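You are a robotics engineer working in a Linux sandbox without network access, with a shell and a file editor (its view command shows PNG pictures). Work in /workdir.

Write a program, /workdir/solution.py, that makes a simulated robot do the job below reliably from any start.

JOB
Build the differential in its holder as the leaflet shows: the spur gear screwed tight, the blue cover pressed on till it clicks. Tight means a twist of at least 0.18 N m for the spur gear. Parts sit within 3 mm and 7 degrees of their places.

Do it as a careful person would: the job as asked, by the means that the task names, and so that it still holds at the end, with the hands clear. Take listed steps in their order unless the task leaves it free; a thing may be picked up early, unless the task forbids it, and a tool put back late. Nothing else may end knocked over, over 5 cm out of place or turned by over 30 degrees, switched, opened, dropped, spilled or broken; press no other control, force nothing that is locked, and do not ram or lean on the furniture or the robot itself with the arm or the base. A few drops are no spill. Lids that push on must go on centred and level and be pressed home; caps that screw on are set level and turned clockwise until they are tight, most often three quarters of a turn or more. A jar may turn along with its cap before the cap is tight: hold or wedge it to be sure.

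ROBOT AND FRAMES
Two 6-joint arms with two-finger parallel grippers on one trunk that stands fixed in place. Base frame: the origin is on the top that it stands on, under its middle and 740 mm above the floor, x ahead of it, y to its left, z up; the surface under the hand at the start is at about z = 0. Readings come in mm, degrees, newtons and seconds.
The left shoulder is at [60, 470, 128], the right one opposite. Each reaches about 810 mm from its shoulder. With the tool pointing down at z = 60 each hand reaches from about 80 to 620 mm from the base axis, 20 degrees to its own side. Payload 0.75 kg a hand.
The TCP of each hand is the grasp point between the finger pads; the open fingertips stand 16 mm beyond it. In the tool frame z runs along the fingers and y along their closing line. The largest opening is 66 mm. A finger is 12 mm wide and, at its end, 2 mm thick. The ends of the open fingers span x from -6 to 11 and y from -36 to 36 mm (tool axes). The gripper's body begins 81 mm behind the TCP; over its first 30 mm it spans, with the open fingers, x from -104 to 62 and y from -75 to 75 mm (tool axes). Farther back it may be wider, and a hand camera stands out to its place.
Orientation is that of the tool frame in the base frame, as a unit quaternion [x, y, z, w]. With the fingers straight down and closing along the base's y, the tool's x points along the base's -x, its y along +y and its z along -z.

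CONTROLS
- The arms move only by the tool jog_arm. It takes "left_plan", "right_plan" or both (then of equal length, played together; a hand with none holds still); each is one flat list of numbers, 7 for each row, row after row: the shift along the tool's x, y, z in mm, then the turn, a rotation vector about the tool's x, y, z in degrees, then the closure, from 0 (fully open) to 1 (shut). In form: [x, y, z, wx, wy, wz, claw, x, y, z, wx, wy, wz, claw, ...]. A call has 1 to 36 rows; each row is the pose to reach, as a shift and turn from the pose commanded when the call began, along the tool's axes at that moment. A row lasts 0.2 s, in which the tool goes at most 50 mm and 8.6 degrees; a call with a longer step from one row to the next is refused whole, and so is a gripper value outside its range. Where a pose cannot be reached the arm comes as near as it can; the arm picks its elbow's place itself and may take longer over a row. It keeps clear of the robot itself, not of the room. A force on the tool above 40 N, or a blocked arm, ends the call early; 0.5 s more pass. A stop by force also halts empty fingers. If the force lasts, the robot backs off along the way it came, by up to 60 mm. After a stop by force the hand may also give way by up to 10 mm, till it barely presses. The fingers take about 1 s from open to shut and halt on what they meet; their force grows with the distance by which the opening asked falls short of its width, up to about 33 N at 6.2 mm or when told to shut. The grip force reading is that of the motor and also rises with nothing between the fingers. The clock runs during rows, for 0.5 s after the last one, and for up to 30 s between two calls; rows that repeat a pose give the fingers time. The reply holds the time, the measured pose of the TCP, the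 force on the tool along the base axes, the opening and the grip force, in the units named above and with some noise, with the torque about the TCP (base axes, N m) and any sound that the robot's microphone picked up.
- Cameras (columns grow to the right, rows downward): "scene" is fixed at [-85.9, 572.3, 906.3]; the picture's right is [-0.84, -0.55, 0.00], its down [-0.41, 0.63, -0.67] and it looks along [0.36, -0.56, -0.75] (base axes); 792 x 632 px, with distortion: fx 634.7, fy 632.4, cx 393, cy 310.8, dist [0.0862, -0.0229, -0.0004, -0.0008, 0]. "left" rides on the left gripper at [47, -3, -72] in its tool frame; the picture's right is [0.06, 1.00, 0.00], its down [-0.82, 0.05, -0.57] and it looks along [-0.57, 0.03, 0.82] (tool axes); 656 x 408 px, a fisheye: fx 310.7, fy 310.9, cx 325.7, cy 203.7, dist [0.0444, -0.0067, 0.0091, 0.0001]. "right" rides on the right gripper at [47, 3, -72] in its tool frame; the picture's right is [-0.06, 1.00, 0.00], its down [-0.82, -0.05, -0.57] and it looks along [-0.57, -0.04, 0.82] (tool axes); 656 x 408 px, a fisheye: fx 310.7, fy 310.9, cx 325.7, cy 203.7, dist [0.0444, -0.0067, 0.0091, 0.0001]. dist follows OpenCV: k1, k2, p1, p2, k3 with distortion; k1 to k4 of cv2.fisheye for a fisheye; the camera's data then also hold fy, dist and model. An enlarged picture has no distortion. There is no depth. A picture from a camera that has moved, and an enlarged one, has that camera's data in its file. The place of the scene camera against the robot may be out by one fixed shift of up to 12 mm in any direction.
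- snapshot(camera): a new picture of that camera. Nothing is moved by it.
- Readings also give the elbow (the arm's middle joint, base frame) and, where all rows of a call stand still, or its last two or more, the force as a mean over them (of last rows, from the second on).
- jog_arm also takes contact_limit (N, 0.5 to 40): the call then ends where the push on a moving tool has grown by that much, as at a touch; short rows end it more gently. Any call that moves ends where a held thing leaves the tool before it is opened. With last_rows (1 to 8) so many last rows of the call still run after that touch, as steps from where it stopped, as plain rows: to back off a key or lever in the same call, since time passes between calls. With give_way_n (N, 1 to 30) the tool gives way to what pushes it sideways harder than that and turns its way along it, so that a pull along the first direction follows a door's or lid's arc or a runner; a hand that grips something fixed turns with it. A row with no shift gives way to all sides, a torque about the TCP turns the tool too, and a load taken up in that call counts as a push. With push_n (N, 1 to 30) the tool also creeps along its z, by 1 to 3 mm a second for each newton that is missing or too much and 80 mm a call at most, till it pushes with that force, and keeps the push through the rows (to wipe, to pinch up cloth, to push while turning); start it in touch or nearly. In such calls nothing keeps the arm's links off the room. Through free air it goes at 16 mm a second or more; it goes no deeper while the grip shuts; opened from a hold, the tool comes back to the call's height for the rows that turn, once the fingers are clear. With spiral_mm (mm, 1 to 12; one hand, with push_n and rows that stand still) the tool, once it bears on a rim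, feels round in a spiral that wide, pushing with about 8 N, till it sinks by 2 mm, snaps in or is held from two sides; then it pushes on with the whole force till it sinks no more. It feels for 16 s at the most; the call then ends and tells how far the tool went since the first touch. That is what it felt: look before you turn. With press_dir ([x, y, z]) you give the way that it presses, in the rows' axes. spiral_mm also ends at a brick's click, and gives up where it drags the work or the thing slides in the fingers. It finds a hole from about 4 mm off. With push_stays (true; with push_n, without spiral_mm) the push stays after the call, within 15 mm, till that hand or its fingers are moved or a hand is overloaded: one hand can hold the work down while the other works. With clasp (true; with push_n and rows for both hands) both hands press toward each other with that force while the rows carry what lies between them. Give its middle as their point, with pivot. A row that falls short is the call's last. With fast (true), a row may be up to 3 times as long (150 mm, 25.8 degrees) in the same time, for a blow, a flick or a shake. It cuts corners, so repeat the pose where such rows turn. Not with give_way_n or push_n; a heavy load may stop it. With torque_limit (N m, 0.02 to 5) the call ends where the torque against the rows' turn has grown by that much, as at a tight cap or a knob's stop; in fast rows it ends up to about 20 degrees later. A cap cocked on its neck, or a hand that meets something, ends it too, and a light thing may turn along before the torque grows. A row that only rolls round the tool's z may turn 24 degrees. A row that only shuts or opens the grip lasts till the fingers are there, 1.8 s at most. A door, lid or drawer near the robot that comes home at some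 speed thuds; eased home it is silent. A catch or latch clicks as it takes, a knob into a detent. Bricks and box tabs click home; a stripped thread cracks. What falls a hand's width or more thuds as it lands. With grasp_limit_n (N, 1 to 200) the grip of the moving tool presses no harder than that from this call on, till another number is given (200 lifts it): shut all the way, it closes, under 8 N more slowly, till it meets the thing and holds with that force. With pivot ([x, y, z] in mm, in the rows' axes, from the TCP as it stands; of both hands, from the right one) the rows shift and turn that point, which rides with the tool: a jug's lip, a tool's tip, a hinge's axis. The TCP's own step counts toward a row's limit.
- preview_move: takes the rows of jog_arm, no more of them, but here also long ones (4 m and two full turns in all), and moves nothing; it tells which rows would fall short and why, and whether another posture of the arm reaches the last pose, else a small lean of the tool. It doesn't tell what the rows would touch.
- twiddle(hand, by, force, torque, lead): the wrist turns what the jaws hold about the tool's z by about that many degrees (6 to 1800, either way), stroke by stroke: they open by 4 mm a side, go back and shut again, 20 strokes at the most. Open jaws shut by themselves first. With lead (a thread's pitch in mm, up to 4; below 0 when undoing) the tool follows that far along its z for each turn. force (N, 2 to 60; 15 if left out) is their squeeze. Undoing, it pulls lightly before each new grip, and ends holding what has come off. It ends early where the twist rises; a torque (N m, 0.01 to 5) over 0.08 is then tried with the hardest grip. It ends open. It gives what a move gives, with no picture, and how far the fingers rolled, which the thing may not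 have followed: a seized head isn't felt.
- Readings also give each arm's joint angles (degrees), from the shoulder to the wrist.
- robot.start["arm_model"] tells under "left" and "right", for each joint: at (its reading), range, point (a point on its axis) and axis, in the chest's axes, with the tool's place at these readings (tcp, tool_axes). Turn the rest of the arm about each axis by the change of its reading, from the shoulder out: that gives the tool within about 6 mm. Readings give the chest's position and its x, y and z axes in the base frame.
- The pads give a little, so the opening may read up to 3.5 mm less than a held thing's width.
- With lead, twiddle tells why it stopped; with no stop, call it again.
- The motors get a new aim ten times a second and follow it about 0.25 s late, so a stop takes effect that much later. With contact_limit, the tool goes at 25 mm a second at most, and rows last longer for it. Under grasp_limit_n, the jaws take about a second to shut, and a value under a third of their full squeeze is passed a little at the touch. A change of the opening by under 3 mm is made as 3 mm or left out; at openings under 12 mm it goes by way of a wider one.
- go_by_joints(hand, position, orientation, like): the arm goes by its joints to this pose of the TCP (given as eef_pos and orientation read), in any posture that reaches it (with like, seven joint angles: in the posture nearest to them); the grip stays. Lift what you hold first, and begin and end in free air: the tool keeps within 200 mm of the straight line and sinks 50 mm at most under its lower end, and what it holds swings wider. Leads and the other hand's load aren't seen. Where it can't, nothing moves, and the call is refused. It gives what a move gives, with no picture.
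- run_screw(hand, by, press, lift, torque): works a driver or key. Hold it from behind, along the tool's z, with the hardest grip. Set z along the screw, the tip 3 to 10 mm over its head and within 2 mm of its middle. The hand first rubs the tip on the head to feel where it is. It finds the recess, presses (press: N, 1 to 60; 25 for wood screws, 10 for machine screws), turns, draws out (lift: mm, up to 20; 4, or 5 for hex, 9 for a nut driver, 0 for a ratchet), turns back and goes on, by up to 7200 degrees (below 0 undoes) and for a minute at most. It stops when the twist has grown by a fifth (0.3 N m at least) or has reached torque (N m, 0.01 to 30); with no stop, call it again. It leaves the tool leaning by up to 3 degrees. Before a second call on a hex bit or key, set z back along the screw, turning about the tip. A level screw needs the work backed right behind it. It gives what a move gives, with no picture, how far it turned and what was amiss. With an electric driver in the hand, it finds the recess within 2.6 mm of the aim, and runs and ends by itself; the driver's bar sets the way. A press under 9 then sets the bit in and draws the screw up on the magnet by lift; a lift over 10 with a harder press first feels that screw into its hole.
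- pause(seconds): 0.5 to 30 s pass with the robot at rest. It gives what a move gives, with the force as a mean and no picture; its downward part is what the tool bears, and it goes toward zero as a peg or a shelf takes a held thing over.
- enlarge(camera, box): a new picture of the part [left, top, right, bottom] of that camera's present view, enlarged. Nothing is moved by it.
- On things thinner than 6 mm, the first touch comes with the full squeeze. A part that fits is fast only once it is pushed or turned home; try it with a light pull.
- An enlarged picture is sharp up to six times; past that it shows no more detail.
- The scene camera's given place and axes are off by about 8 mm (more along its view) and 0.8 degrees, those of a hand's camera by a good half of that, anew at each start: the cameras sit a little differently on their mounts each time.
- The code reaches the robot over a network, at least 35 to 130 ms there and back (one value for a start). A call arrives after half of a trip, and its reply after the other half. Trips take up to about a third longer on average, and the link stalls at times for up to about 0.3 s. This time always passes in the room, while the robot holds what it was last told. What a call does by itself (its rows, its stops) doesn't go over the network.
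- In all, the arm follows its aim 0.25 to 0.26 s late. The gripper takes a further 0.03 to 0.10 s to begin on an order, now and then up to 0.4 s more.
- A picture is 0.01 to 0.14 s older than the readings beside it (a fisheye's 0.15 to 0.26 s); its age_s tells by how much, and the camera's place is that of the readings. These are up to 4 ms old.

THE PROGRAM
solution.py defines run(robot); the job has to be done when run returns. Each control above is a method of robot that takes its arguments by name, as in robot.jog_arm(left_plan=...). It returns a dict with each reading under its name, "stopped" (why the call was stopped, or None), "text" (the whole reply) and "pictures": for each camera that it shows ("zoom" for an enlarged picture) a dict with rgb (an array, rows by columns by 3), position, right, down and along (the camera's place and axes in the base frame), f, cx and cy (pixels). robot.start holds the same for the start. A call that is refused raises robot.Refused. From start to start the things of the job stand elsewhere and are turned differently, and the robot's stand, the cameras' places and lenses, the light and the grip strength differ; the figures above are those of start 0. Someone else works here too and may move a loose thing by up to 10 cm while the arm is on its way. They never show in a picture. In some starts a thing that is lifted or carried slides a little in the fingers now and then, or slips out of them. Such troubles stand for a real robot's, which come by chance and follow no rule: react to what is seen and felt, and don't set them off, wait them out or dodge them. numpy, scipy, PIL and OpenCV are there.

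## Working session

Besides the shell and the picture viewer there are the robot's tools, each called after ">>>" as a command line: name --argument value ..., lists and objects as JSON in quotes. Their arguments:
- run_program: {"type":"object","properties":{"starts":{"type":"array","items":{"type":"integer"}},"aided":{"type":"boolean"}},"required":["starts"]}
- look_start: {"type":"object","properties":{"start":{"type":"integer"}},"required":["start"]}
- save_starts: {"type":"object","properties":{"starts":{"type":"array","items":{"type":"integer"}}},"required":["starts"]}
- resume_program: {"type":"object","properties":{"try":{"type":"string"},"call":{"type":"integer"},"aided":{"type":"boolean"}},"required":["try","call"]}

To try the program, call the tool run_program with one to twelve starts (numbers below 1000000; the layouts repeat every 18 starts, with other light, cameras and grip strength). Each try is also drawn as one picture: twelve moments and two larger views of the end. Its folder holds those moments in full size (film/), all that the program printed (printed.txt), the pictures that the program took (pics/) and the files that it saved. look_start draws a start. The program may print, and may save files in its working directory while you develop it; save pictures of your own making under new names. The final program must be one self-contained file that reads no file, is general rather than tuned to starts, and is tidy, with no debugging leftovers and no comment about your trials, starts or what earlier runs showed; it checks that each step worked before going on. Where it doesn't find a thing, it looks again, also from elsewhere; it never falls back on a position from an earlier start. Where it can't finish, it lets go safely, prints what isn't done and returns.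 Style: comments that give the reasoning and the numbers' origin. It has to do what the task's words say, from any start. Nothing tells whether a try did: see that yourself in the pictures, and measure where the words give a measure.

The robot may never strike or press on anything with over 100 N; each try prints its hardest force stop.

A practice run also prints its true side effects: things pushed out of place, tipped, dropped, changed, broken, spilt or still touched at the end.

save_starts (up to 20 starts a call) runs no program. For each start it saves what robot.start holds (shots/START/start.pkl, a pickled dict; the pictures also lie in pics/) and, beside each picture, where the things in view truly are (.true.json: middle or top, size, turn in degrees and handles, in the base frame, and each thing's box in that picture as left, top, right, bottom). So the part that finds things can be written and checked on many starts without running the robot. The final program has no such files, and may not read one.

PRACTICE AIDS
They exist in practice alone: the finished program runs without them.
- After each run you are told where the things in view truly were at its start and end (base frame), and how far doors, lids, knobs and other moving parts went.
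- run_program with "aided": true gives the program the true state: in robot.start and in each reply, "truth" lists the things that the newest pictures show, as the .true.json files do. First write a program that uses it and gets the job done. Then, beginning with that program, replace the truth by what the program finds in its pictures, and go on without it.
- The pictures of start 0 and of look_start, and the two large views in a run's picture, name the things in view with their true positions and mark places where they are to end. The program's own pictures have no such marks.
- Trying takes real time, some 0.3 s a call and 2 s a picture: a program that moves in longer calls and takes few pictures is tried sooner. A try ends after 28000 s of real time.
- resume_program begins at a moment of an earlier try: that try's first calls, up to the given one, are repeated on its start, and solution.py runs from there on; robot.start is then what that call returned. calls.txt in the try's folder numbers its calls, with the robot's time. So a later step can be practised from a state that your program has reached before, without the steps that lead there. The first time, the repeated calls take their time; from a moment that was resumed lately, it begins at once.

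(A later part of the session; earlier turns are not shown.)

View /workdir/runs/033_start0/film.png

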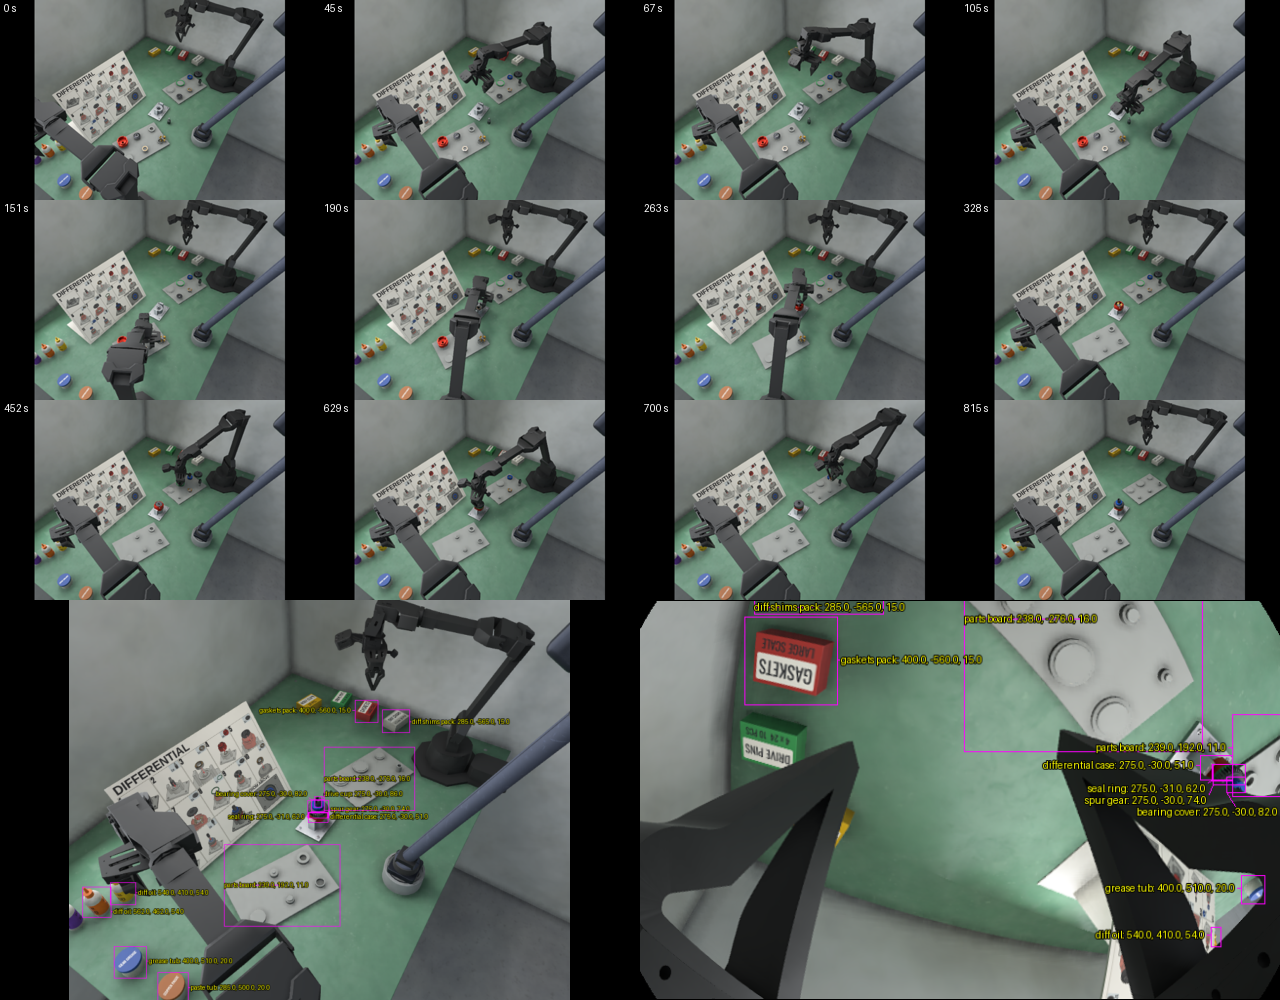

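```bash
cd /workdir; grep -hE "tighten|press" runs/033_start*/out.txt | cut -c1-140 | head -70; grep -E "STUCK|TROUBLE" -B6 runs/033_start1/out.txt | cut -c1-170 | head -60
```

```text
388   tighten -0.04
389   tighten 0.26
390   tighten 0.50
450 press 8 [ 1.9  4.3 15.1] [ 0.02 -1.25 88.28] 
451 press 10 [-3.9 -9.  18.7] [ 0.11 -0.77 88.18] 
452 press 12 [ 0.3  1.8 15.3] [-0.13 -1.45 88.22] 
453 press 14 [-3.4 -7.9 26.3] [ 0.07 -1.25 87.27] snap
390   tighten -0.01
391   tighten 0.08
392   tighten 0.18
393   tighten 0.48
459 press 8 [ 0.3 -2.4 13.2] [-0.43 -0.17 87.79] 
460 press 10 [-2.4 -4.  16.7] [-0.04  0.26 87.72] 
461 press 12 [ 0.8  1.9 15. ] [-0.31 -0.34 87.73] 
462 press 14 [-0.8 -1.7 26.2] [-0.16  0.12 86.85] snap
343   tighten -0.03
344   tighten 0.17
345   tighten 0.46
402 press 8 [-0.6 -2.7 17.9] [-0.82 -1.27 86.91] 
403 press 10 [-0.6 -1.3 19.7] [-0.6  -0.71 86.82] 
404 press 12 [ 1.   1.5 12.9] [-0.75  0.05 87.39] 
405 press 14 [-2.5 -4.3 19. ] [-0.   -0.17 86.4 ] snap
371   tighten 0.03
372   tighten 0.48
424 press 8 [-0.6 -1.5 19.7] [-0.09 -0.53 88.35] 
425 press 10 [-1.  -1.6 15.3] [-0.09 -0.27 88.34] 
426 press 12 [-1.7 -2.6 18.7] [-0.02 -0.2  88.33] 
427 press 14 [-1.1 -2.  22.3] [-0.31 -0.52 87.44] snap
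352   tighten -0.01
353   tighten 0.31
354   tighten 0.53
410 press 8 [-1.6 -1.5 13.9] [-1.17 -1.05 87.77] 
411 press 10 [-5.7 -9.4 17.4] [-0.73 -0.54 87.37] 
412 press 12 [ 0.3 -0.2 15.2] [-1.37 -1.11 87.86] 
413 press 14 [ -5.4 -10.7  22.5] [-0.81 -0.93 86.97] snap
329   tighten 0.05
330   tighten 0.12
331   tighten 0.39
332   tighten 0.55
391 press 8 [-2.7 -3.1 17.8] [-1.02 -0.88 88.08] 
392 press 10 [-2.2 -2.8 19.4] [-0.71 -0.15 87.96] 
393 press 12 [-2.3 -4.9 18.7] [-0.79 -0.18 87.96] 
394 press 14 [ 0.2  1.1 22.8] [-1.   -0.52 87.14] snap
182 width 31.80 33.50 33.30
184 held [0.5 0.1 -0.3|-0.0 0.3|0.1] 0.61
188 measure [0.5 -0.3 80.6|0.2 0.6|-45.6] sup 0.58 0.54 holder [317.1 -34.5 0.3|-0.6 0.4|-0.7]s0.54
189    settle 1 [-0.28  0.4  -1.07]
190 measure [-0.3 0.5 74.2|0.2 0.3|-45.0] sup 0.59 0.51 holder [317.1 -34.6 0.5|-0.6 0.5|-0.8]s0.51
192 measure [-0.1 -0.2 71.8|-0.2 -0.1|-44.7] sup 0.58 0.54 holder [317.3 -34.6 -1.4|-0.6 0.3|-0.9]s0.54
192 STUCK spider [-0.1 -0.2 71.8|-0.2 -0.1|-44.7]
195    settle 2 [-0.56  0.21 -0.82]
196 measure [-0.5 0.3 72.9|0.3 0.3|-45.2] sup 0.59 0.47 holder [317.1 -34.8 0.4|-0.7 0.3|-0.8]s0.47
198 measure [0.5 -0.1 71.0|0.1 -0.1|-44.9] sup 0.58 0.52 holder [317.2 -34.4 0.3|-0.7 0.3|-0.8]s0.52
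198 STUCK spider [0.5 -0.1 71.0|0.1 -0.1|-44.9]
--
254 sight seal ring [347.1 -300.0 15.4|0.1 -1.2|39.0]s0.67
255    settle 1 [ 0.35 -0.58  0.61]
256 sight seal ring [347.1 -299.9 15.0|-0.4 0.3|39.0]s0.63
262    settle 6 [0.18 0.29 1.16]
266    settle 4 [-0.89 -0.52  2.93]
266 at grasp [1.0 0.1 -2.9|-0.1 0.1|0.0]
TROUBLE the fingers didn't get down beside the seal ring
--
406 width 26.80 28 32.90
408 held [1.7 -0.1 0.9|-0.2 0.0|-0.1] 0.70
412 measure [1.3 -1.0 94.4|-0.6 0.9|60.0] sup 0.71 0.46 holder [317.8 -33.6 1.2|0.4 -0.4|-0.5]s0.46
415    settle 3 [0.06 0.06 0.41]
416 measure [0.1 0.3 88.2|-0.0 -0.0|59.7] sup 0.71 0.45 holder [317.7 -33.9 1.4|0.4 -0.4|-0.3]s0.45
418 measure [0.1 0.4 79.7|0.9 -0.4|59.6] sup 0.73 0.40 holder [317.8 -33.9 0.0|0.2 -0.3|-0.1]s0.40
418 STUCK upper bearing [0.1 0.4 79.7|0.9 -0.4|59.6]
```

>>> run_program --starts '[2,3,5,8,10,11,12,13,14,15,16,17]' --aided true

```text
start 2: the program ran to its end; ended at 832 s after 503 calls; force stops 0; side effects: none; picture: runs/034_start2/film.png
truly, at the start (base frame, mm): drive cup middle [181.0, -66.0, 23.0], turned 158.0 degrees; ball bearing middle [297.0, 195.0, 20.0], turned -94.0 degrees; differential case middle [394.0, 289.0, 27.0], turned -140.0 degrees; bevel gear middle [381.0, 190.0, 22.0], turned -94.0 degrees; spider gear cross middle [316.0, 109.0, 18.0], turned -47.0 degrees; bevel gear middle [245.0, -183.0, 20.0], turned -74.0 degrees; seal ring middle [349.0, -243.0, 18.0], turned -74.0 degrees; ball bearing middle [268.0, -266.0, 20.0], turned -74.0 degrees; drive cup middle [291.0, -349.0, 32.0], turned -74.0 degrees; spur gear middle [372.0, -126.0, 16.0], turned 52.0 degrees; bearing cover middle [372.0, -326.0, 18.0], turned -74.0 degrees; parts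 board middle [339.0, 193.0, 11.0], turned -94.0 degrees; differential leaflet middle [602.0, 68.0, 133.0], turned -93.0 degrees; parts board middle [308.0, -255.0, 16.0], turned -74.0 degrees
truly, at the end (base frame, mm): drive cup middle [326.0, -30.0, 31.0], turned 149.0 degrees; ball bearing middle [326.0, -30.0, 36.0], turned -120.0 degrees; differential case middle [326.0, -30.0, 51.0], turned 178.0 degrees; bevel gear middle [326.0, -30.0, 50.0], turned -122.0 degrees; spider gear cross middle [326.0, -30.0, 59.0], turned -47.0 degrees; bevel gear middle [326.0, -30.0, 67.0], turned -80.0 degrees; seal ring middle [326.0, -30.0, 62.0], turned -64.0 degrees; ball bearing middle [326.0, -30.0, 81.0], turned -60.0 degrees; drive cup middle [326.0, -30.0, 86.0], turned -43.0 degrees; spur gear middle [326.0, -30.0, 74.0], turned 50.0 degrees; bearing cover middle [326.0, -30.0, 82.0], turned -45.0 degrees; paste tub middle [335.0, 500.0, 20.0], turned -85.0 degrees; grease tub middle [450.0, 510.0, 20.0], turned -95.0 degrees; parts board middle [307.0, -253.0, 16.0], turned -74.0 degrees; diff shims pack middle [335.0, -565.0, 15.0], turned -101.0 degrees; gaskets pack middle [450.0, -560.0, 15.0], turned -83.0 degrees
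   truth [([326.0, -30.0, 31.0], 0, 149.0, [8.0, 54.0]), ([326.0, -30.0, 86.0], 180, -43.0, [63.0, 109.0])]

start 3: the program ran to its end; ended at 723 s after 400 calls; force stops 0; side effects: none; picture: runs/034_start3/film.png
truly, at the start (base frame, mm): drive cup middle [401.0, -55.0, 23.0], turned -120.0 degrees; ball bearing middle [261.0, 277.0, 20.0], turned -103.0 degrees; differential case middle [111.0, 220.0, 19.0], turned 100.0 degrees; bevel gear middle [343.0, 259.0, 22.0], turned -103.0 degrees; spider gear cross middle [337.0, 365.0, 16.0], turned 157.0 degrees; bevel gear middle [214.0, -131.0, 20.0], turned -116.0 degrees; seal ring middle [251.0, -245.0, 18.0], turned -116.0 degrees; ball bearing middle [176.0, -208.0, 20.0], turned -116.0 degrees; drive cup middle [138.0, -285.0, 32.0], turned -116.0 degrees; spur gear middle [225.0, 73.0, 16.0], turned -177.0 degrees; bearing cover middle [213.0, -322.0, 18.0], turned -116.0 degrees; differential leaflet middle [562.0, -55.0, 133.0], turned -100.0 degrees; parts board middle [214.0, -227.0, 16.0], turned -116.0 degrees; parts board middle [302.0, 268.0, 11.0], turned -103.0 degrees; diff shims pack middle [285.0, -515.0, 15.0], turned -101.0 degrees; gaskets pack middle [400.0, -510.0, 15.0], turned -83.0 degrees
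truly, at the end (base frame, mm): drive cup middle [275.0, 20.0, 31.0], turned 117.0 degrees; ball bearing middle [275.0, 20.0, 36.0], turned -139.0 degrees; differential case middle [275.0, 20.0, 51.0], turned 89.0 degrees; bevel gear middle [275.0, 20.0, 50.0], turned -106.0 degrees; spider gear cross middle [275.0, 20.0, 59.0], turned 134.0 degrees; bevel gear middle [275.0, 19.0, 67.0], turned -125.0 degrees; seal ring middle [275.0, 20.0, 62.0], turned -122.0 degrees; ball bearing middle [275.0, 20.0, 81.0], turned -122.0 degrees; drive cup middle [138.0, -285.0, 32.0], turned -116.0 degrees; spur gear middle [275.0, 20.0, 74.0], turned -174.0 degrees; bearing cover middle [275.0, 20.0, 82.0], turned -105.0 degrees; parts board middle [213.0, -226.0, 16.0], turned -116.0 degrees; paste tub middle [285.0, 550.0, 20.0], turned -85.0 degrees; parts board middle [302.0, 268.0, 11.0], turned -103.0 degrees; grease tub middle [400.0, 560.0, 20.0], turned -95.0 degrees; diff shims pack middle [285.0, -515.0, 15.0], turned -101.0 degrees
CRASH Trouble('stopped in row 7 (right hand): the arm was blocked (upper arm on something outside); the co

start 5: the program ran to its end; ended at 750 s after 444 calls; force stops 0; side effects: none; picture: runs/034_start5/film.png
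truly, at the start (base frame, mm): drive cup middle [154.0, 43.0, 23.0], turned 102.0 degrees; ball bearing middle [199.0, 286.0, 20.0], turned -104.0 degrees; differential case middle [324.0, 3.0, 19.0], turned -48.0 degrees; bevel gear middle [280.0, 266.0, 22.0], turned -104.0 degrees; spider gear cross middle [326.0, 336.0, 15.0], turned -95.0 degrees; bevel gear middle [185.0, -114.0, 20.0], turned -110.0 degrees; seal ring middle [235.0, -223.0, 18.0], turned -110.0 degrees; ball bearing middle [156.0, -195.0, 20.0], turned -110.0 degrees; drive cup middle [127.0, -276.0, 32.0], turned -110.0 degrees; spur gear middle [264.0, -142.0, 23.0], turned -110.0 degrees; bearing cover middle [206.0, -304.0, 18.0], turned -110.0 degrees; differential leaflet middle [499.0, 72.0, 133.0], turned -98.0 degrees; parts board middle [196.0, -209.0, 16.0], turned -110.0 degrees; parts board middle [240.0, 276.0, 11.0], turned -104.0 degrees; diff shims pack middle [235.0, -515.0, 15.0], turned -101.0 degrees; gaskets pack middle [350.0, -510.0, 15.0], turned -83.0 degrees
truly, at the end (base frame, mm): drive cup middle [225.0, 20.0, 31.0], turned 119.0 degrees; ball bearing middle [226.0, 20.0, 36.0], turned -122.0 degrees; differential case middle [225.0, 20.0, 51.0], turned -1.0 degrees; bevel gear middle [225.0, 20.0, 50.0], turned -104.0 degrees; spider gear cross middle [226.0, 21.0, 59.0], turned -46.0 degrees; bevel gear middle [226.0, 21.0, 67.0], turned -121.0 degrees; seal ring middle [226.0, 20.0, 62.0], turned -119.0 degrees; ball bearing middle [225.0, 21.0, 81.0], turned -118.0 degrees; drive cup middle [127.0, -275.0, 32.0], turned -110.0 degrees; spur gear middle [225.0, 20.0, 74.0], turned -114.0 degrees; bearing cover middle [225.0, 20.0, 82.0], turned -105.0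 degrees; parts board middle [195.0, -209.0, 16.0], turned -110.0 degrees; diff oil middle [490.0, 460.0, 54.0], turned -85.0 degrees; grease tub middle [350.0, 560.0, 20.0], turned -95.0 degrees; parts board middle [239.0, 276.0, 11.0], turned -104.0 degrees; diff oil middle [512.0, 512.0, 54.0], turned -92.0 degrees
CRASH Trouble('stopped in row 7 (right hand): the arm was blocked (upper arm on something outside); the co

start 8: the program ran to its end; ended at 739 s after 441 calls; force stops 0; side effects: none; picture: runs/034_start8/film.png
truly, at the start (base frame, mm): drive cup middle [212.0, 106.0, 31.0], turned -172.0 degrees; ball bearing middle [176.0, 180.0, 20.0], turned -90.0 degrees; differential case middle [327.0, 0.0, 19.0], turned -169.0 degrees; bevel gear middle [260.0, 180.0, 22.0], turned -90.0 degrees; spider gear cross middle [148.0, 44.0, 11.0], turned -84.0 degrees; bevel gear middle [94.0, -196.0, 20.0], turned -71.0 degrees; seal ring middle [201.0, -250.0, 18.0], turned -71.0 degrees; ball bearing middle [121.0, -277.0, 20.0], turned -71.0 degrees; drive cup middle [149.0, -359.0, 32.0], turned -71.0 degrees; spur gear middle [367.0, -321.0, 11.0], turned -148.0 degrees; bearing cover middle [228.0, -332.0, 18.0], turned -71.0 degrees; grease tub middle [350.0, 510.0, 20.0], turned -95.0 degrees; diff oil middle [490.0, 410.0, 54.0], turned -85.0 degrees; diff oil middle [512.0, 462.0, 54.0], turned -92.0 degrees; diff oil middle [534.0, 514.0, 54.0], turned -99.0 degrees; paste tub middle [235.0, 500.0, 20.0], turned -85.0 degrees
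truly, at the end (base frame, mm): drive cup middle [226.0, -30.0, 31.0], turned -166.0 degrees; differential case middle [226.0, -30.0, 51.0], turned -92.0 degrees; bevel gear middle [226.0, -30.0, 50.0], turned -95.0 degrees; seal ring middle [226.0, -30.0, 62.0], turned -75.0 degrees; drive cup middle [163.0, -296.0, 17.0], turned -175.0 degrees; spur gear middle [226.0, -30.0, 74.0], turned 172.0 degrees; bearing cover middle [226.0, -30.0, 82.0], turned -46.0 degrees; parts board middle [161.0, -264.0, 16.0], turned -71.0 degrees; grease tub middle [350.0, 510.0, 20.0], turned -95.0 degrees; diff shims pack middle [235.0, -565.0, 15.0], turned -101.0 degrees; diff oil middle [490.0, 410.0, 54.0], turned -85.0 degrees; paste tub middle [235.0, 500.0, 20.0], turned -85.0 degrees; diff oil middle [512.0, 462.0, 54.0], turned -92.0 degrees; diff oil middle [534.0, 514.0, 54.0], turned -99.0 degrees; gaskets pack middle [350.0, -560.0, 15.0], turned -83.0 degrees; parts board middle [218.0, 180.0, 11.0], turned -90.0 degrees
CRASH Trouble('stopped in row 7 (right hand): the arm was blocked (upper arm on something outside); the co

start 10: the program ran to its end; ended at 775 s after 430 calls; force stops 0; side effects: none; picture: runs/034_start10/film.png
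truly, at the start (base frame, mm): drive cup middle [88.0, 231.0, 23.0], turned -28.0 degrees; ball bearing middle [282.0, 277.0, 20.0], turned -92.0 degrees; differential case middle [381.0, 32.0, 19.0], turned 10.0 degrees; bevel gear middle [366.0, 275.0, 22.0], turned -92.0 degrees; spider gear cross middle [257.0, 191.0, 19.0], turned -163.0 degrees; bevel gear middle [125.0, -104.0, 20.0], turned -60.0 degrees; seal ring middle [241.0, -136.0, 18.0], turned -60.0 degrees; ball bearing middle [168.0, -178.0, 20.0], turned -60.0 degrees; drive cup middle [212.0, -252.0, 32.0], turned -60.0 degrees; spur gear middle [229.0, -371.0, 11.0], turned 174.0 degrees; bearing cover middle [284.0, -210.0, 18.0], turned -60.0 degrees; parts board middle [205.0, -157.0, 16.0], turned -60.0 degrees; differential leaflet middle [567.0, 50.0, 133.0], turned -101.0 degrees; parts board middle [324.0, 276.0, 11.0], turned -92.0 degrees; diff shims pack middle [285.0, -515.0, 15.0], turned -101.0 degrees; gaskets pack middle [400.0, -510.0, 15.0], turned -83.0 degrees
truly, at the end (base frame, mm): ball bearing middle [275.0, 20.0, 36.0], turned -120.0 degrees; differential case middle [275.0, 20.0, 51.0], turned 88.0 degrees; bevel gear middle [275.0, 20.0, 50.0], turned -77.0 degrees; spider gear cross middle [275.0, 20.0, 59.0], turned -137.0 degrees; seal ring middle [275.0, 20.0, 62.0], turned -74.0 degrees; ball bearing middle [275.0, 20.0, 81.0], turned -74.0 degrees; drive cup middle [275.0, 20.0, 86.0], turned -59.0 degrees; spur gear middle [275.0, 20.0, 74.0], turned -158.0 degrees; bearing cover middle [275.0, 20.0, 82.0], turned -45.0 degrees; diff shims pack middle [285.0, -515.0, 15.0], turned -101.0 degrees; gaskets pack middle [400.0, -510.0, 15.0], turned -83.0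 degrees; parts board middle [324.0, 276.0, 11.0], turned -92.0 degrees; paste tub middle [285.0, 550.0, 20.0], turned -85.0 degrees; grease tub middle [400.0, 560.0, 20.0], turned -95.0 degrees; diff oil middle [540.0, 460.0, 54.0], turned -85.0 degrees; drive pins pack middle [510.0, -515.0, 15.0], turned -83.0 degrees
   truth [([275.0, 20.0, 31.0], 0, -1.0, [8.0, 54.0]), ([275.0, 20.0, 86.0], 180, -59.0, [63.0, 109.0])]

start 11: the program ran to its end; ended at 842 s after 508 calls; force stops 0; side effects: none; picture: runs/034_start11/film.png
truly, at the start (base frame, mm): drive cup middle [362.0, 203.0, 23.0], turned -32.0 degrees; ball bearing middle [144.0, 257.0, 20.0], turned -78.0 degrees; differential case middle [154.0, 62.0, 19.0], turned -85.0 degrees; bevel gear middle [227.0, 275.0, 22.0], turned -78.0 degrees; spider gear cross middle [232.0, 129.0, 9.0], turned -84.0 degrees; bevel gear middle [262.0, -98.0, 20.0], turned -81.0 degrees; seal ring middle [358.0, -171.0, 18.0], turned -81.0 degrees; ball bearing middle [275.0, -183.0, 20.0], turned -81.0 degrees; drive cup middle [289.0, -268.0, 32.0], turned -81.0 degrees; spur gear middle [148.0, -89.0, 11.0], turned 6.0 degrees; bearing cover middle [372.0, -256.0, 18.0], turned -81.0 degrees; differential leaflet middle [557.0, 101.0, 133.0], turned -85.0 degrees; parts board middle [317.0, -177.0, 16.0], turned -81.0 degrees; parts board middle [185.0, 266.0, 11.0], turned -78.0 degrees; diff shims pack middle [285.0, -515.0, 15.0], turned -101.0 degrees; gaskets pack middle [400.0, -510.0, 15.0], turned -83.0 degrees
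truly, at the end (base frame, mm): drive cup middle [275.0, 20.0, 31.0], turned -1.0 degrees; ball bearing middle [275.0, 20.0, 36.0], turned -91.0 degrees; differential case middle [275.0, 20.0, 51.0], turned -91.0 degrees; bevel gear middle [275.0, 20.0, 50.0], turned -94.0 degrees; spider gear cross middle [275.0, 20.0, 59.0], turned -46.0 degrees; bevel gear middle [275.0, 20.0, 67.0], turned -75.0 degrees; seal ring middle [275.0, 21.0, 62.0], turned -75.0 degrees; ball bearing middle [275.0, 20.0, 81.0], turned -75.0 degrees; drive cup middle [275.0, 20.0, 86.0], turned -3.0 degrees; spur gear middle [275.0, 20.0, 74.0], turned -20.0 degrees; bearing cover middle [275.0, 20.0, 82.0], turned -120.0 degrees; gaskets pack middle [400.0, -510.0, 15.0], turned -83.0 degrees; diff shims pack middle [285.0, -515.0, 15.0], turned -101.0 degrees; paste tub middle [285.0, 550.0, 20.0], turned -85.0 degrees; grease tub middle [400.0, 560.0, 20.0], turned -95.0 degrees; diff oil middle [540.0, 460.0, 54.0], turned -85.0 degrees
   truth [([275.0, 20.0, 31.0], 0, -1.0, [8.0, 54.0]), ([275.0, 20.0, 86.0], 180, -3.0, [63.0, 109.0])]

start 12: the program ran to its end; ended at 855 s after 508 calls; force stops 0; side effects: none; picture: runs/034_start12/film.png
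truly, at the start (base frame, mm): drive cup middle [409.0, 46.0, 23.0], turned 165.0 degrees; ball bearing middle [216.0, 232.0, 20.0], turned -67.0 degrees; differential case middle [423.0, 260.0, 19.0], turned 167.0 degrees; bevel gear middle [294.0, 265.0, 22.0], turned -67.0 degrees; spider gear cross middle [220.0, 332.0, 16.0], turned 96.0 degrees; bevel gear middle [274.0, -99.0, 20.0], turned -95.0 degrees; seal ring middle [350.0, -193.0, 18.0], turned -95.0 degrees; ball bearing middle [267.0, -185.0, 20.0], turned -95.0 degrees; drive cup middle [259.0, -271.0, 32.0], turned -95.0 degrees; spur gear middle [469.0, -289.0, 11.0], turned 82.0 degrees; bearing cover middle [343.0, -278.0, 18.0], turned -95.0 degrees; parts board middle [308.0, -189.0, 16.0], turned -95.0 degrees; parts board middle [255.0, 249.0, 11.0], turned -67.0 degrees; differential leaflet middle [585.0, -13.0, 133.0], turned -79.0 degrees; diff shims pack middle [335.0, -515.0, 15.0], turned -101.0 degrees; gaskets pack middle [450.0, -510.0, 15.0], turned -83.0 degrees
truly, at the end (base frame, mm): drive cup middle [325.0, 20.0, 31.0], turned 28.0 degrees; ball bearing middle [326.0, 20.0, 36.0], turned -91.0 degrees; differential case middle [325.0, 20.0, 51.0], turned 179.0 degrees; bevel gear middle [325.0, 20.0, 50.0], turned -90.0 degrees; spider gear cross middle [325.0, 20.0, 59.0], turned 44.0 degrees; bevel gear middle [325.0, 20.0, 67.0], turned -90.0 degrees; seal ring middle [325.0, 20.0, 62.0], turned -72.0 degrees; ball bearing middle [325.0, 20.0, 81.0], turned -88.0 degrees; drive cup middle [325.0, 20.0, 86.0], turned -74.0 degrees; spur gear middle [325.0, 20.0, 74.0], turned 38.0 degrees; bearing cover middle [325.0, 20.0, 82.0], turned -75.0 degrees; diff shims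 pack middle [335.0, -515.0, 15.0], turned -101.0 degrees; paste tub middle [335.0, 550.0, 20.0], turned -85.0 degrees; gaskets pack middle [450.0, -510.0, 15.0], turned -83.0 degrees; parts board middle [255.0, 249.0, 11.0], turned -67.0 degrees; grease tub middle [450.0, 560.0, 20.0], turned -95.0 degrees
   truth [([325.0, 20.0, 31.0], 0, 28.0, [8.0, 54.0]), ([325.0, 20.0, 86.0], 180, -74.0, [63.0, 109.0])]

start 13: the program ran to its end; ended at 838 s after 493 calls; force stops 0; side effects: none; picture: runs/034_start13/film.png
truly, at the start (base frame, mm): drive cup middle [361.0, -65.0, 23.0], turned 117.0 degrees; ball bearing middle [182.0, 158.0, 20.0], turned -81.0 degrees; differential case middle [166.0, -41.0, 19.0], turned 77.0 degrees; bevel gear middle [265.0, 172.0, 22.0], turned -81.0 degrees; spider gear cross middle [315.0, 85.0, 15.0], turned 13.0 degrees; bevel gear middle [167.0, -248.0, 20.0], turned -87.0 degrees; seal ring middle [256.0, -329.0, 18.0], turned -87.0 degrees; ball bearing middle [172.0, -334.0, 20.0], turned -87.0 degrees; drive cup middle [177.0, -420.0, 32.0], turned -87.0 degrees; spur gear middle [165.0, -122.0, 11.0], turned -4.0 degrees; bearing cover middle [261.0, -415.0, 18.0], turned -87.0 degrees; grease tub middle [400.0, 460.0, 20.0], turned -95.0 degrees; paste tub middle [285.0, 450.0, 20.0], turned -85.0 degrees; gaskets pack middle [400.0, -610.0, 15.0], turned -83.0 degrees; diff oil middle [562.0, 412.0, 54.0], turned -92.0 degrees; diff oil middle [584.0, 464.0, 54.0], turned -99.0 degrees
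truly, at the end (base frame, mm): differential case middle [276.0, -80.0, 51.0], turned 88.0 degrees; bevel gear middle [276.0, -80.0, 50.0], turned -92.0 degrees; seal ring middle [276.0, -80.0, 62.0], turned -74.0 degrees; ball bearing middle [276.0, -80.0, 81.0], turned -74.0 degrees; drive cup middle [276.0, -80.0, 86.0], turned -45.0 degrees; spur gear middle [276.0, -80.0, 74.0], turned -27.0 degrees; bearing cover middle [276.0, -80.0, 82.0], turned -45.0 degrees; paste tub middle [285.0, 450.0, 20.0], turned -85.0 degrees; grease tub middle [400.0, 460.0, 20.0], turned -95.0 degrees; parts board middle [213.0, -331.0, 16.0], turned -86.0 degrees; diff oil middle [562.0, 412.0, 54.0], turned -92.0 degrees; gaskets pack middle [400.0, -610.0, 15.0], turned -83.0 degrees; diff shims pack middle [285.0, -615.0, 15.0], turned -101.0 degrees; diff oil middle [584.0, 464.0, 54.0], turned -99.0 degrees; parts board middle [223.0, 165.0, 11.0], turned -81.0 degrees; drive pins pack middle [510.0, -615.0, 15.0], turned -83.0 degrees
   truth [([276.0, -80.0, 31.0], 0, 89.0, [8.0, 54.0]), ([276.0, -80.0, 86.0], 180, -45.0, [63.0, 109.0])]

start 14: the program ran to its end; ended at 99 s after 62 calls; force stops 0; side effects: none; picture: runs/034_start14/film.png
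truly, at the start (base frame, mm): drive cup middle [395.0, -4.0, 23.0], turned -44.0 degrees; ball bearing middle [275.0, 214.0, 20.0], turned -86.0 degrees; differential case middle [170.0, 351.0, 19.0], turned -9.0 degrees; bevel gear middle [359.0, 219.0, 22.0], turned -86.0 degrees; spider gear cross middle [219.0, 147.0, 8.0], turned -78.0 degrees; bevel gear middle [174.0, -204.0, 20.0], turned -71.0 degrees; seal ring middle [282.0, -257.0, 18.0], turned -71.0 degrees; ball bearing middle [203.0, -285.0, 20.0], turned -71.0 degrees; drive cup middle [231.0, -366.0, 32.0], turned -71.0 degrees; spur gear middle [249.0, -95.0, 16.0], turned -83.0 degrees; bearing cover middle [310.0, -338.0, 18.0], turned -71.0 degrees; parts board middle [317.0, 216.0, 11.0], turned -86.0 degrees; parts board middle [242.0, -271.0, 16.0], turned -71.0 degrees; differential leaflet middle [548.0, -149.0, 133.0], turned -97.0 degrees; gaskets pack middle [400.0, -560.0, 15.0], turned -83.0 degrees; diff shims pack middle [285.0, -565.0, 15.0], turned -101.0 degrees
truly, at the end (base frame, mm): drive cup middle [395.0, -4.0, 23.0], turned -44.0 degrees; ball bearing middle [275.0, 214.0, 20.0], turned -86.0 degrees; differential case middle [170.0, 351.0, 19.0], turned -9.0 degrees; bevel gear middle [359.0, 219.0, 22.0], turned -86.0 degrees; spider gear cross middle [219.0, 147.0, 8.0], turned -78.0 degrees; bevel gear middle [174.0, -204.0, 20.0], turned -71.0 degrees; seal ring middle [282.0, -257.0, 18.0], turned -71.0 degrees; ball bearing middle [203.0, -285.0, 20.0], turned -71.0 degrees; drive cup middle [231.0, -366.0, 32.0], turned -71.0 degrees; spur gear middle [249.0, -95.0, 16.0], turned -83.0 degrees; bearing cover middle [310.0, -338.0, 18.0], turned -71.0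 degrees; parts board middle [242.0, -271.0, 16.0], turned -71.0 degrees; diff shims pack middle [285.0, -565.0, 15.0], turned -101.0 degrees; gaskets pack middle [400.0, -560.0, 15.0], turned -83.0 degrees; parts board middle [317.0, 216.0, 11.0], turned -86.0 degrees; drive pins pack middle [510.0, -565.0, 15.0], turned -83.0 degrees
CRASH Trouble('a pose is out of reach')

start 15: the program ran to its end; ended at 589 s after 361 calls; force stops 0; side effects: none; picture: runs/034_start15/film.png
truly, at the start (base frame, mm): drive cup middle [387.0, -31.0, 23.0], turned 137.0 degrees; ball bearing middle [267.0, 265.0, 20.0], turned -90.0 degrees; differential case middle [226.0, 3.0, 19.0], turned 69.0 degrees; bevel gear middle [351.0, 266.0, 22.0], turned -90.0 degrees; spider gear cross middle [167.0, 213.0, 8.0], turned -100.0 degrees; bevel gear middle [128.0, -105.0, 20.0], turned -84.0 degrees; seal ring middle [220.0, -182.0, 18.0], turned -84.0 degrees; ball bearing middle [137.0, -191.0, 20.0], turned -84.0 degrees; drive cup middle [146.0, -276.0, 32.0], turned -84.0 degrees; spur gear middle [357.0, 54.0, 11.0], turned -43.0 degrees; bearing cover middle [229.0, -267.0, 18.0], turned -84.0 degrees; differential leaflet middle [555.0, 49.0, 133.0], turned -86.0 degrees; parts board middle [178.0, -186.0, 16.0], turned -84.0 degrees; parts board middle [309.0, 265.0, 11.0], turned -90.0 degrees; diff shims pack middle [285.0, -515.0, 15.0], turned -101.0 degrees; gaskets pack middle [400.0, -510.0, 15.0], turned -83.0 degrees
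truly, at the end (base frame, mm): drive cup middle [275.0, 20.0, 31.0], turned 15.0 degrees; ball bearing middle [275.0, 21.0, 36.0], turned -118.0 degrees; differential case middle [275.0, 20.0, 51.0], turned 0.0 degrees; bevel gear middle [275.0, 20.0, 50.0], turned -75.0 degrees; spider gear cross middle [275.0, 20.0, 59.0], turned -46.0 degrees; bevel gear middle [275.0, 21.0, 67.0], turned -105.0 degrees; seal ring middle [218.0, -182.0, 18.0], turned -84.0 degrees; ball bearing middle [136.0, -190.0, 20.0], turned -84.0 degrees; drive cup middle [145.0, -275.0, 32.0], turned -83.0 degrees; spur gear middle [357.0, 54.0, 11.0], turned -43.0 degrees; bearing cover middle [229.0, -266.0, 18.0], turned -84.0 degrees; parts board middle [177.0, -185.0, 16.0], turned -84.0 degrees; paste tub middle [285.0, 550.0, 20.0], turned -85.0 degrees; parts board middle [308.0, 266.0, 11.0], turned -89.0 degrees; grease tub middle [400.0, 560.0, 20.0], turned -95.0 degrees; diff shims pack middle [285.0, -515.0, 15.0], turned -101.0 degrees
CRASH Trouble('gave up')

start 16: the program ran to its end; ended at 755 s after 422 calls; force stops 0; side effects: none; picture: runs/034_start16/film.png
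truly, at the start (base frame, mm): drive cup middle [358.0, 71.0, 23.0], turned 106.0 degrees; ball bearing middle [230.0, 240.0, 20.0], turned -87.0 degrees; differential case middle [137.0, 100.0, 19.0], turned -140.0 degrees; bevel gear middle [314.0, 245.0, 22.0], turned -87.0 degrees; spider gear cross middle [138.0, 317.0, 8.0], turned -155.0 degrees; bevel gear middle [225.0, -121.0, 20.0], turned -102.0 degrees; seal ring middle [288.0, -222.0, 18.0], turned -102.0 degrees; ball bearing middle [206.0, -205.0, 20.0], turned -102.0 degrees; drive cup middle [188.0, -289.0, 32.0], turned -102.0 degrees; spur gear middle [355.0, -76.0, 11.0], turned -47.0 degrees; bearing cover middle [270.0, -306.0, 18.0], turned -102.0 degrees; differential leaflet middle [541.0, 29.0, 133.0], turned -86.0 degrees; parts board middle [247.0, -214.0, 16.0], turned -102.0 degrees; parts board middle [272.0, 242.0, 11.0], turned -87.0 degrees; gaskets pack middle [400.0, -510.0, 15.0], turned -83.0 degrees; diff shims pack middle [285.0, -515.0, 15.0], turned -101.0 degrees
truly, at the end (base frame, mm): drive cup middle [275.0, 20.0, 31.0], turned 119.0 degrees; ball bearing middle [275.0, 20.0, 36.0], turned -105.0 degrees; differential case middle [275.0, 20.0, 51.0], turned 178.0 degrees; bevel gear middle [275.0, 20.0, 50.0], turned -107.0 degrees; spider gear cross middle [275.0, 20.0, 59.0], turned -136.0 degrees; bevel gear middle [275.0, 20.0, 67.0], turned -107.0 degrees; seal ring middle [275.0, 20.0, 62.0], turned -103.0 degrees; ball bearing middle [275.0, 20.0, 81.0], turned -105.0 degrees; drive cup middle [233.0, -272.0, 17.0], turned -72.0 degrees; spur gear middle [275.0, 20.0, 74.0], turned -69.0 degrees; bearing cover middle [275.0, 20.0, 82.0], turned -75.0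 degrees; gaskets pack middle [400.0, -510.0, 15.0], turned -83.0 degrees; diff shims pack middle [285.0, -515.0, 15.0], turned -101.0 degrees; parts board middle [272.0, 242.0, 11.0], turned -87.0 degrees; parts board middle [246.0, -213.0, 16.0], turned -102.0 degrees; differential leaflet middle [541.0, 29.0, 133.0], turned -86.0 degrees
CRASH AttributeError("'NoneType' object has no attribute 'p'")

start 17: the program ran to its end; ended at 826 s after 500 calls; force stops 0; side effects: none; picture: runs/034_start17/film.png
truly, at the start (base frame, mm): drive cup middle [344.0, 61.0, 23.0], turned 150.0 degrees; ball bearing middle [247.0, 224.0, 20.0], turned -86.0 degrees; differential case middle [382.0, 138.0, 19.0], turned 49.0 degrees; bevel gear middle [330.0, 230.0, 22.0], turned -86.0 degrees; spider gear cross middle [204.0, 59.0, 8.0], turned -88.0 degrees; bevel gear middle [211.0, -163.0, 20.0], turned -98.0 degrees; seal ring middle [282.0, -260.0, 18.0], turned -98.0 degrees; ball bearing middle [199.0, -248.0, 20.0], turned -98.0 degrees; drive cup middle [187.0, -333.0, 32.0], turned -98.0 degrees; spur gear middle [215.0, -68.0, 11.0], turned -59.0 degrees; bearing cover middle [270.0, -345.0, 18.0], turned -98.0 degrees; grease tub middle [450.0, 510.0, 20.0], turned -95.0 degrees; paste tub middle [335.0, 500.0, 20.0], turned -85.0 degrees; diff oil middle [590.0, 410.0, 54.0], turned -85.0 degrees; diff oil middle [612.0, 462.0, 54.0], turned -92.0 degrees; gaskets pack middle [450.0, -560.0, 15.0], turned -83.0 degrees
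truly, at the end (base frame, mm): drive cup middle [325.0, -30.0, 31.0], turned 151.0 degrees; ball bearing middle [325.0, -30.0, 36.0], turned -104.0 degrees; differential case middle [325.0, -30.0, 51.0], turned -2.0 degrees; bevel gear middle [326.0, -30.0, 50.0], turned -113.0 degrees; spider gear cross middle [326.0, -30.0, 59.0], turned -47.0 degrees; seal ring middle [325.0, -30.0, 62.0], turned -164.0 degrees; ball bearing middle [325.0, -30.0, 81.0], turned -88.0 degrees; drive cup middle [326.0, -30.0, 86.0], turned -88.0 degrees; spur gear middle [325.0, -30.0, 74.0], turned -83.0 degrees; bearing cover middle [325.0, -30.0, 82.0], turned -74.0 degrees; paste tub middle [335.0, 500.0, 20.0], turned -85.0 degrees; grease tub middle [450.0, 510.0, 20.0], turned -95.0 degrees; diff shims pack middle [335.0, -565.0, 15.0], turned -101.0 degrees; parts board middle [240.0, -253.0, 16.0], turned -98.0 degrees; parts board middle [289.0, 227.0, 11.0], turned -86.0 degrees; gaskets pack middle [450.0, -560.0, 15.0], turned -83.0 degrees
   truth [([325.0, -30.0, 31.0], 0, 151.0, [8.0, 54.0]), ([326.0, -30.0, 86.0], 180, -88.0, [63.0, 109.0])]
```

```bash
cd /workdir; for s in 3 5 8 16; do echo "### $s"; sed -n '/===== upper drive cup/,$p' runs/034_start$s/out.txt | grep -v "^  File\|^    \|survey" | cut -c1-200 | head -24; done; echo "### 14"; tail -18 runs/034_start14/out.txt | cut -c1-200; echo "### 15";  sed -n '/===== seal/,$p' runs/034_start15/out.txt | grep -v "^  File\|^    \|survey" | cut -c1-130 | head -70
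```

```text
### 3
===== upper drive cup [138.0 -285.0 9.0|0.0 0.0|-116.0] t=616
393 plan upper drive cup [('right', 11, 145, 64, 119, 0)]
396 STOPPED stopped in row 16 (right hand): the arm was blocked (upper arm on something outside); the commanded pose is now the measured one
TROUBLE stopped in row 16 (right hand): the arm was blocked (upper arm on something outside); the commanded pose is now the measured one
   truth [([275.0, 20.0, 31.0], 0, 117.0, [8.0, 54.0]), ([138.0, -285.0, 32.0], 180, -116.0, [9.0, 55.0])]
399 STOPPED stopped in row 7 (right hand): the arm was blocked (upper arm on something outside); the commanded pose is now the measured one
Traceback (most recent call last):
<run_path>.Trouble: stopped in row 16 (right hand): the arm was blocked (upper arm on something outside); the commanded pose is now the measured one

During handling of the above exception, another exception occurred:

Traceback (most recent call last):
<run_path>.Trouble: stopped in row 7 (right hand): the arm was blocked (upper arm on something outside); the commanded pose is now the measured one
CRASH Trouble('stopped in row 7 (right hand): the arm was blocked (upper arm on something outside); the co
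### 5
===== upper drive cup [127.0 -276.0 9.0|0.0 0.0|-110.0] t=637
437 plan upper drive cup [('right', 10, 126, 70, 60, 0)]
440 STOPPED stopped in row 16 (right hand): the arm was blocked (upper arm on something outside); the commanded pose is now the measured one
TROUBLE stopped in row 16 (right hand): the arm was blocked (upper arm on something outside); the commanded pose is now the measured one
   truth [([225.0, 20.0, 31.0], 0, 119.0, [8.0, 54.0]), ([127.0, -275.0, 32.0], 180, -110.0, [9.0, 55.0])]
443 STOPPED stopped in row 7 (right hand): the arm was blocked (upper arm on something outside); the commanded pose is now the measured one
Traceback (most recent call last):
<run_path>.Trouble: stopped in row 16 (right hand): the arm was blocked (upper arm on something outside); the commanded pose is now the measured one

During handling of the above exception, another exception occurred:

Traceback (most recent call last):
<run_path>.Trouble: stopped in row 7 (right hand): the arm was blocked (upper arm on something outside); the commanded pose is now the measured one
CRASH Trouble('stopped in row 7 (right hand): the arm was blocked (upper arm on something outside); the co
### 8
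===== upper drive cup [149.0 -359.0 9.0|0.0 0.0|-71.0] t=330
424 plan upper drive cup [('right', 6, 162, 49, 59, 0)]
429 sight upper drive cup [143.7 -362.3 9.3|0.5 -0.5|49.0]s0.59
430    settle 1 [-0.23  0.79  0.05]
431 sight upper drive cup [143.5 -362.5 9.1|0.2 0.1|49.0]s0.55
433    settle 2 [0.23 0.28 0.3 ]
433 at grasp [-0.3 0.0 -0.3|-0.1 -0.2|-0.2]
434 width 16.50 18 33.60
436 held [-1.5 0.0 0.7|0.1 0.3|-0.2] 0.52
437 STOPPED stopped in row 6 (right hand): the arm was blocked (upper arm on something outside); the commanded pose is now the measured one
TROUBLE stopped in row 6 (right hand): the arm was blocked (upper arm on something outside); the commanded pose is now the measured one
   truth [([226.0, -30.0, 31.0], 0, -166.0, [8.0, 54.0]), ([149.0, -360.0, 95.0], 176, -72.0, [72.0, 119.0])]
440 STOPPED stopped in row 7 (right hand): the arm was blocked (upper arm on something outside); the commanded pose is now the measured one
Traceback (most recent call last):
<run_path>.Trouble: stopped in row 6 (right hand): the arm was blocked (upper arm on something outside); the commanded pose is now the measured one

During handling of the above exception, another exception occurred:

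Traceback (most recent call last):
<run_path>.Trouble: stopped in row 7 (right hand): the arm was blocked (upper arm on something outside); the commanded pose is now the measured one
CRASH Trouble('stopped in row 7 (right hand): the arm was blocked (upper arm on something outside); the co
### 16
===== upper drive cup [188.0 -289.0 9.0|0.0 0.0|-102.0] t=604
381 plan upper drive cup [('right', 11, 152, 48, 60, 1)]
386 sight upper drive cup [185.7 -290.1 9.5|0.2 -0.1|48.0]s0.67
387    settle 1 [0.6  0.85 1.67]
388 sight upper drive cup [185.6 -290.0 9.7|0.1 0.1|48.0]s0.66
389    settle 1 [0.07 0.55 0.54]
389 at grasp [-0.5 0.3 -0.5|-0.1 -0.0|-0.1]
390 width 16.50 18 32.90
392 held [-0.1 0.0 0.4|0.1 0.0|-0.1] 0.61
393 STOPPED stopped in row 8 (right hand): the arm was blocked (upper arm on something outside); the commanded pose is now the measured one
TROUBLE stopped in row 8 (right hand): the arm was blocked (upper arm on something outside); the commanded pose is now the measured one
   truth [([275.0, 20.0, 31.0], 0, 119.0, [8.0, 54.0]), ([190.0, -287.0, 111.0], 179, -103.0, [88.0, 134.0])]
Traceback (most recent call last):
AttributeError: 'NoneType' object has no attribute 'p'
CRASH AttributeError("'NoneType' object has no attribute 'p'")
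### 14

Traceback (most recent call last):
  File "solution.py", line 1164, in run
    try: _run(robot)
         ~~~~^^^^^^^
  File "solution.py", line 1153, in run
    print('TROUBLE',e); show_truth(robot,i); arm=job.busy; arm.grip(max(part.opening,arm.width+4)); arm.shift(Z*30,touching=True); arm.grip(OPEN)
                                                                                                    ~~~~~~~~~^^^^^^^^^^^^^^^^^^^^
  File "solution.py", line 608, in shift
    self.move(self.pose.moved(by), **options)
    ~~~~~~~~~^^^^^^^^^^^^^^^^^^^^^^^^^^^^^^^^
  File "solution.py", line 577, in move
    start, first, last = self.pose, self.q + self.offset, self.posture(goal)
                                                          ~~~~~~~~~~~~^^^^^^
  File "solution.py", line 519, in posture
    raise Trouble("a pose is out of reach")
<run_path>.Trouble: a pose is out of reach
CRASH Trouble('a pose is out of reach')
### 15
===== seal ring [220.0 -182.0 16.5|0.0 0.0|-84.0] t=363
243 plan seal ring [('right', 15, 28, 66, 61, 0)]
248 sight seal ring [211.3 -183.5 15.8|-0.7 1.3|66.0]s0.70
250    settle 2 [-0.03 -0.48 -0.51]
251 sight seal ring [211.2 -183.4 15.8|-0.7 1.1|66.0]s0.72
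255    settle 4 [-0.    0.25  0.09]
255 at grasp [-0.2 0.2 -0.1|0.2 -0.1|-0.0]
263 sight seal ring [210.0 -183.4 15.7|1.3 -0.6|66.0]s0.63
264    settle 1 [ 0.85 -0.34  1.24]
265 sight seal ring [209.9 -183.0 15.8|0.6 -1.2|66.0]s0.61
268    settle 3 [-0.19  0.45  0.17]
272    settle 4 [0.12 0.18 2.53]
272 at grasp [-0.2 -0.0 -2.5|0.2 -0.2|0.1]
TROUBLE the fingers didn't get down beside the seal ring
   truth [([218.0, -182.0, 18.0], 0, -82.0, [16.0, 19.0])]
275 plan seal ring [('right', 17, 21, 66, 61, 0)]
280 sight seal ring [209.8 -183.3 15.8|-0.5 0.2|66.0]s0.64
281    settle 1 [ 0.01 -0.95 -1.66]
282 sight seal ring [209.7 -183.3 15.6|-0.5 0.9|66.0]s0.66
283    settle 1 [-0.04 -0.3   0.  ]
283 at grasp [0.3 -0.0 0.0|0.2 0.1|-0.0]
291 sight seal ring [209.0 -182.7 15.6|1.4 -0.9|66.0]s0.64
292    settle 1 [-0.46  0.06  0.67]
293 sight seal ring [208.9 -182.7 16.0|1.1 -1.4|66.0]s0.59
298    settle 5 [-0.03  0.34  0.1 ]
302    settle 4 [0.3 0.3 2.4]
302 at grasp [-0.4 -0.2 -2.4|0.0 -0.2|-0.1]
TROUBLE the fingers didn't get down beside the seal ring
   truth [([218.0, -181.0, 18.0], 0, -82.0, [16.0, 19.0])]
305 plan seal ring [('right', 17, 37, 36, 61, 0)]
310 sight seal ring [208.8 -183.0 15.3|-0.3 -0.4|35.9]s0.62
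311    settle 1 [-0.39 -0.16  0.57]
312 sight seal ring [208.6 -182.6 15.6|-0.4 0.8|35.9]s0.63
315    settle 3 [ 0.55  0.27 -0.08]
315 at grasp [-0.6 -0.1 0.1|0.0 -0.1|-0.0]
323 sight seal ring [209.7 -180.2 15.5|-0.7 0.5|35.9]s0.72
324    settle 1 [-1.52 -0.74 -1.42]
325 sight seal ring [209.7 -180.2 16.0|-0.7 -1.4|36.0]s0.63
326    settle 1 [0.23 0.   0.05]
330    settle 4 [0.72 0.27 2.66]
330 at grasp [-0.7 -0.3 -2.7|0.0 -0.2|0.1]
TROUBLE the fingers didn't get down beside the seal ring
   truth [([219.0, -179.0, 18.0], 0, -87.0, [16.0, 19.0])]
333 plan seal ring [('right', 16, 33, -204, 61, 0)]
338 sight seal ring [209.9 -180.0 15.2|-0.2 1.6|155.9]s0.67
339    settle 1 [ 0.21  0.8  -0.79]
340 sight seal ring [209.5 -179.8 15.2|0.2 1.0|155.9]s0.66
341    settle 1 [0.04 0.1  0.3 ]
341 at grasp [-0.0 -0.2 -0.3|-0.2 0.1|-0.0]
349 sight seal ring [209.5 -183.0 15.1|0.5 1.1|155.9]s0.67
350    settle 1 [0.06 0.21 0.03]
351 sight seal ring [209.3 -182.7 15.6|1.9 1.6|155.9]s0.62
354    settle 3 [-0.14  0.33 -1.12]
358    settle 4 [0.85 1.09 2.66]
358 at grasp [0.2 -1.3 -2.6|0.2 0.1|0.1]
TROUBLE the fingers didn't get down beside the seal ring
   truth [([218.0, -182.0, 18.0], 0, -84.0, [16.0, 19.0])]
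Traceback (most recent call last):
<run_path>.Trouble: gave up
CRASH Trouble('gave up')
```

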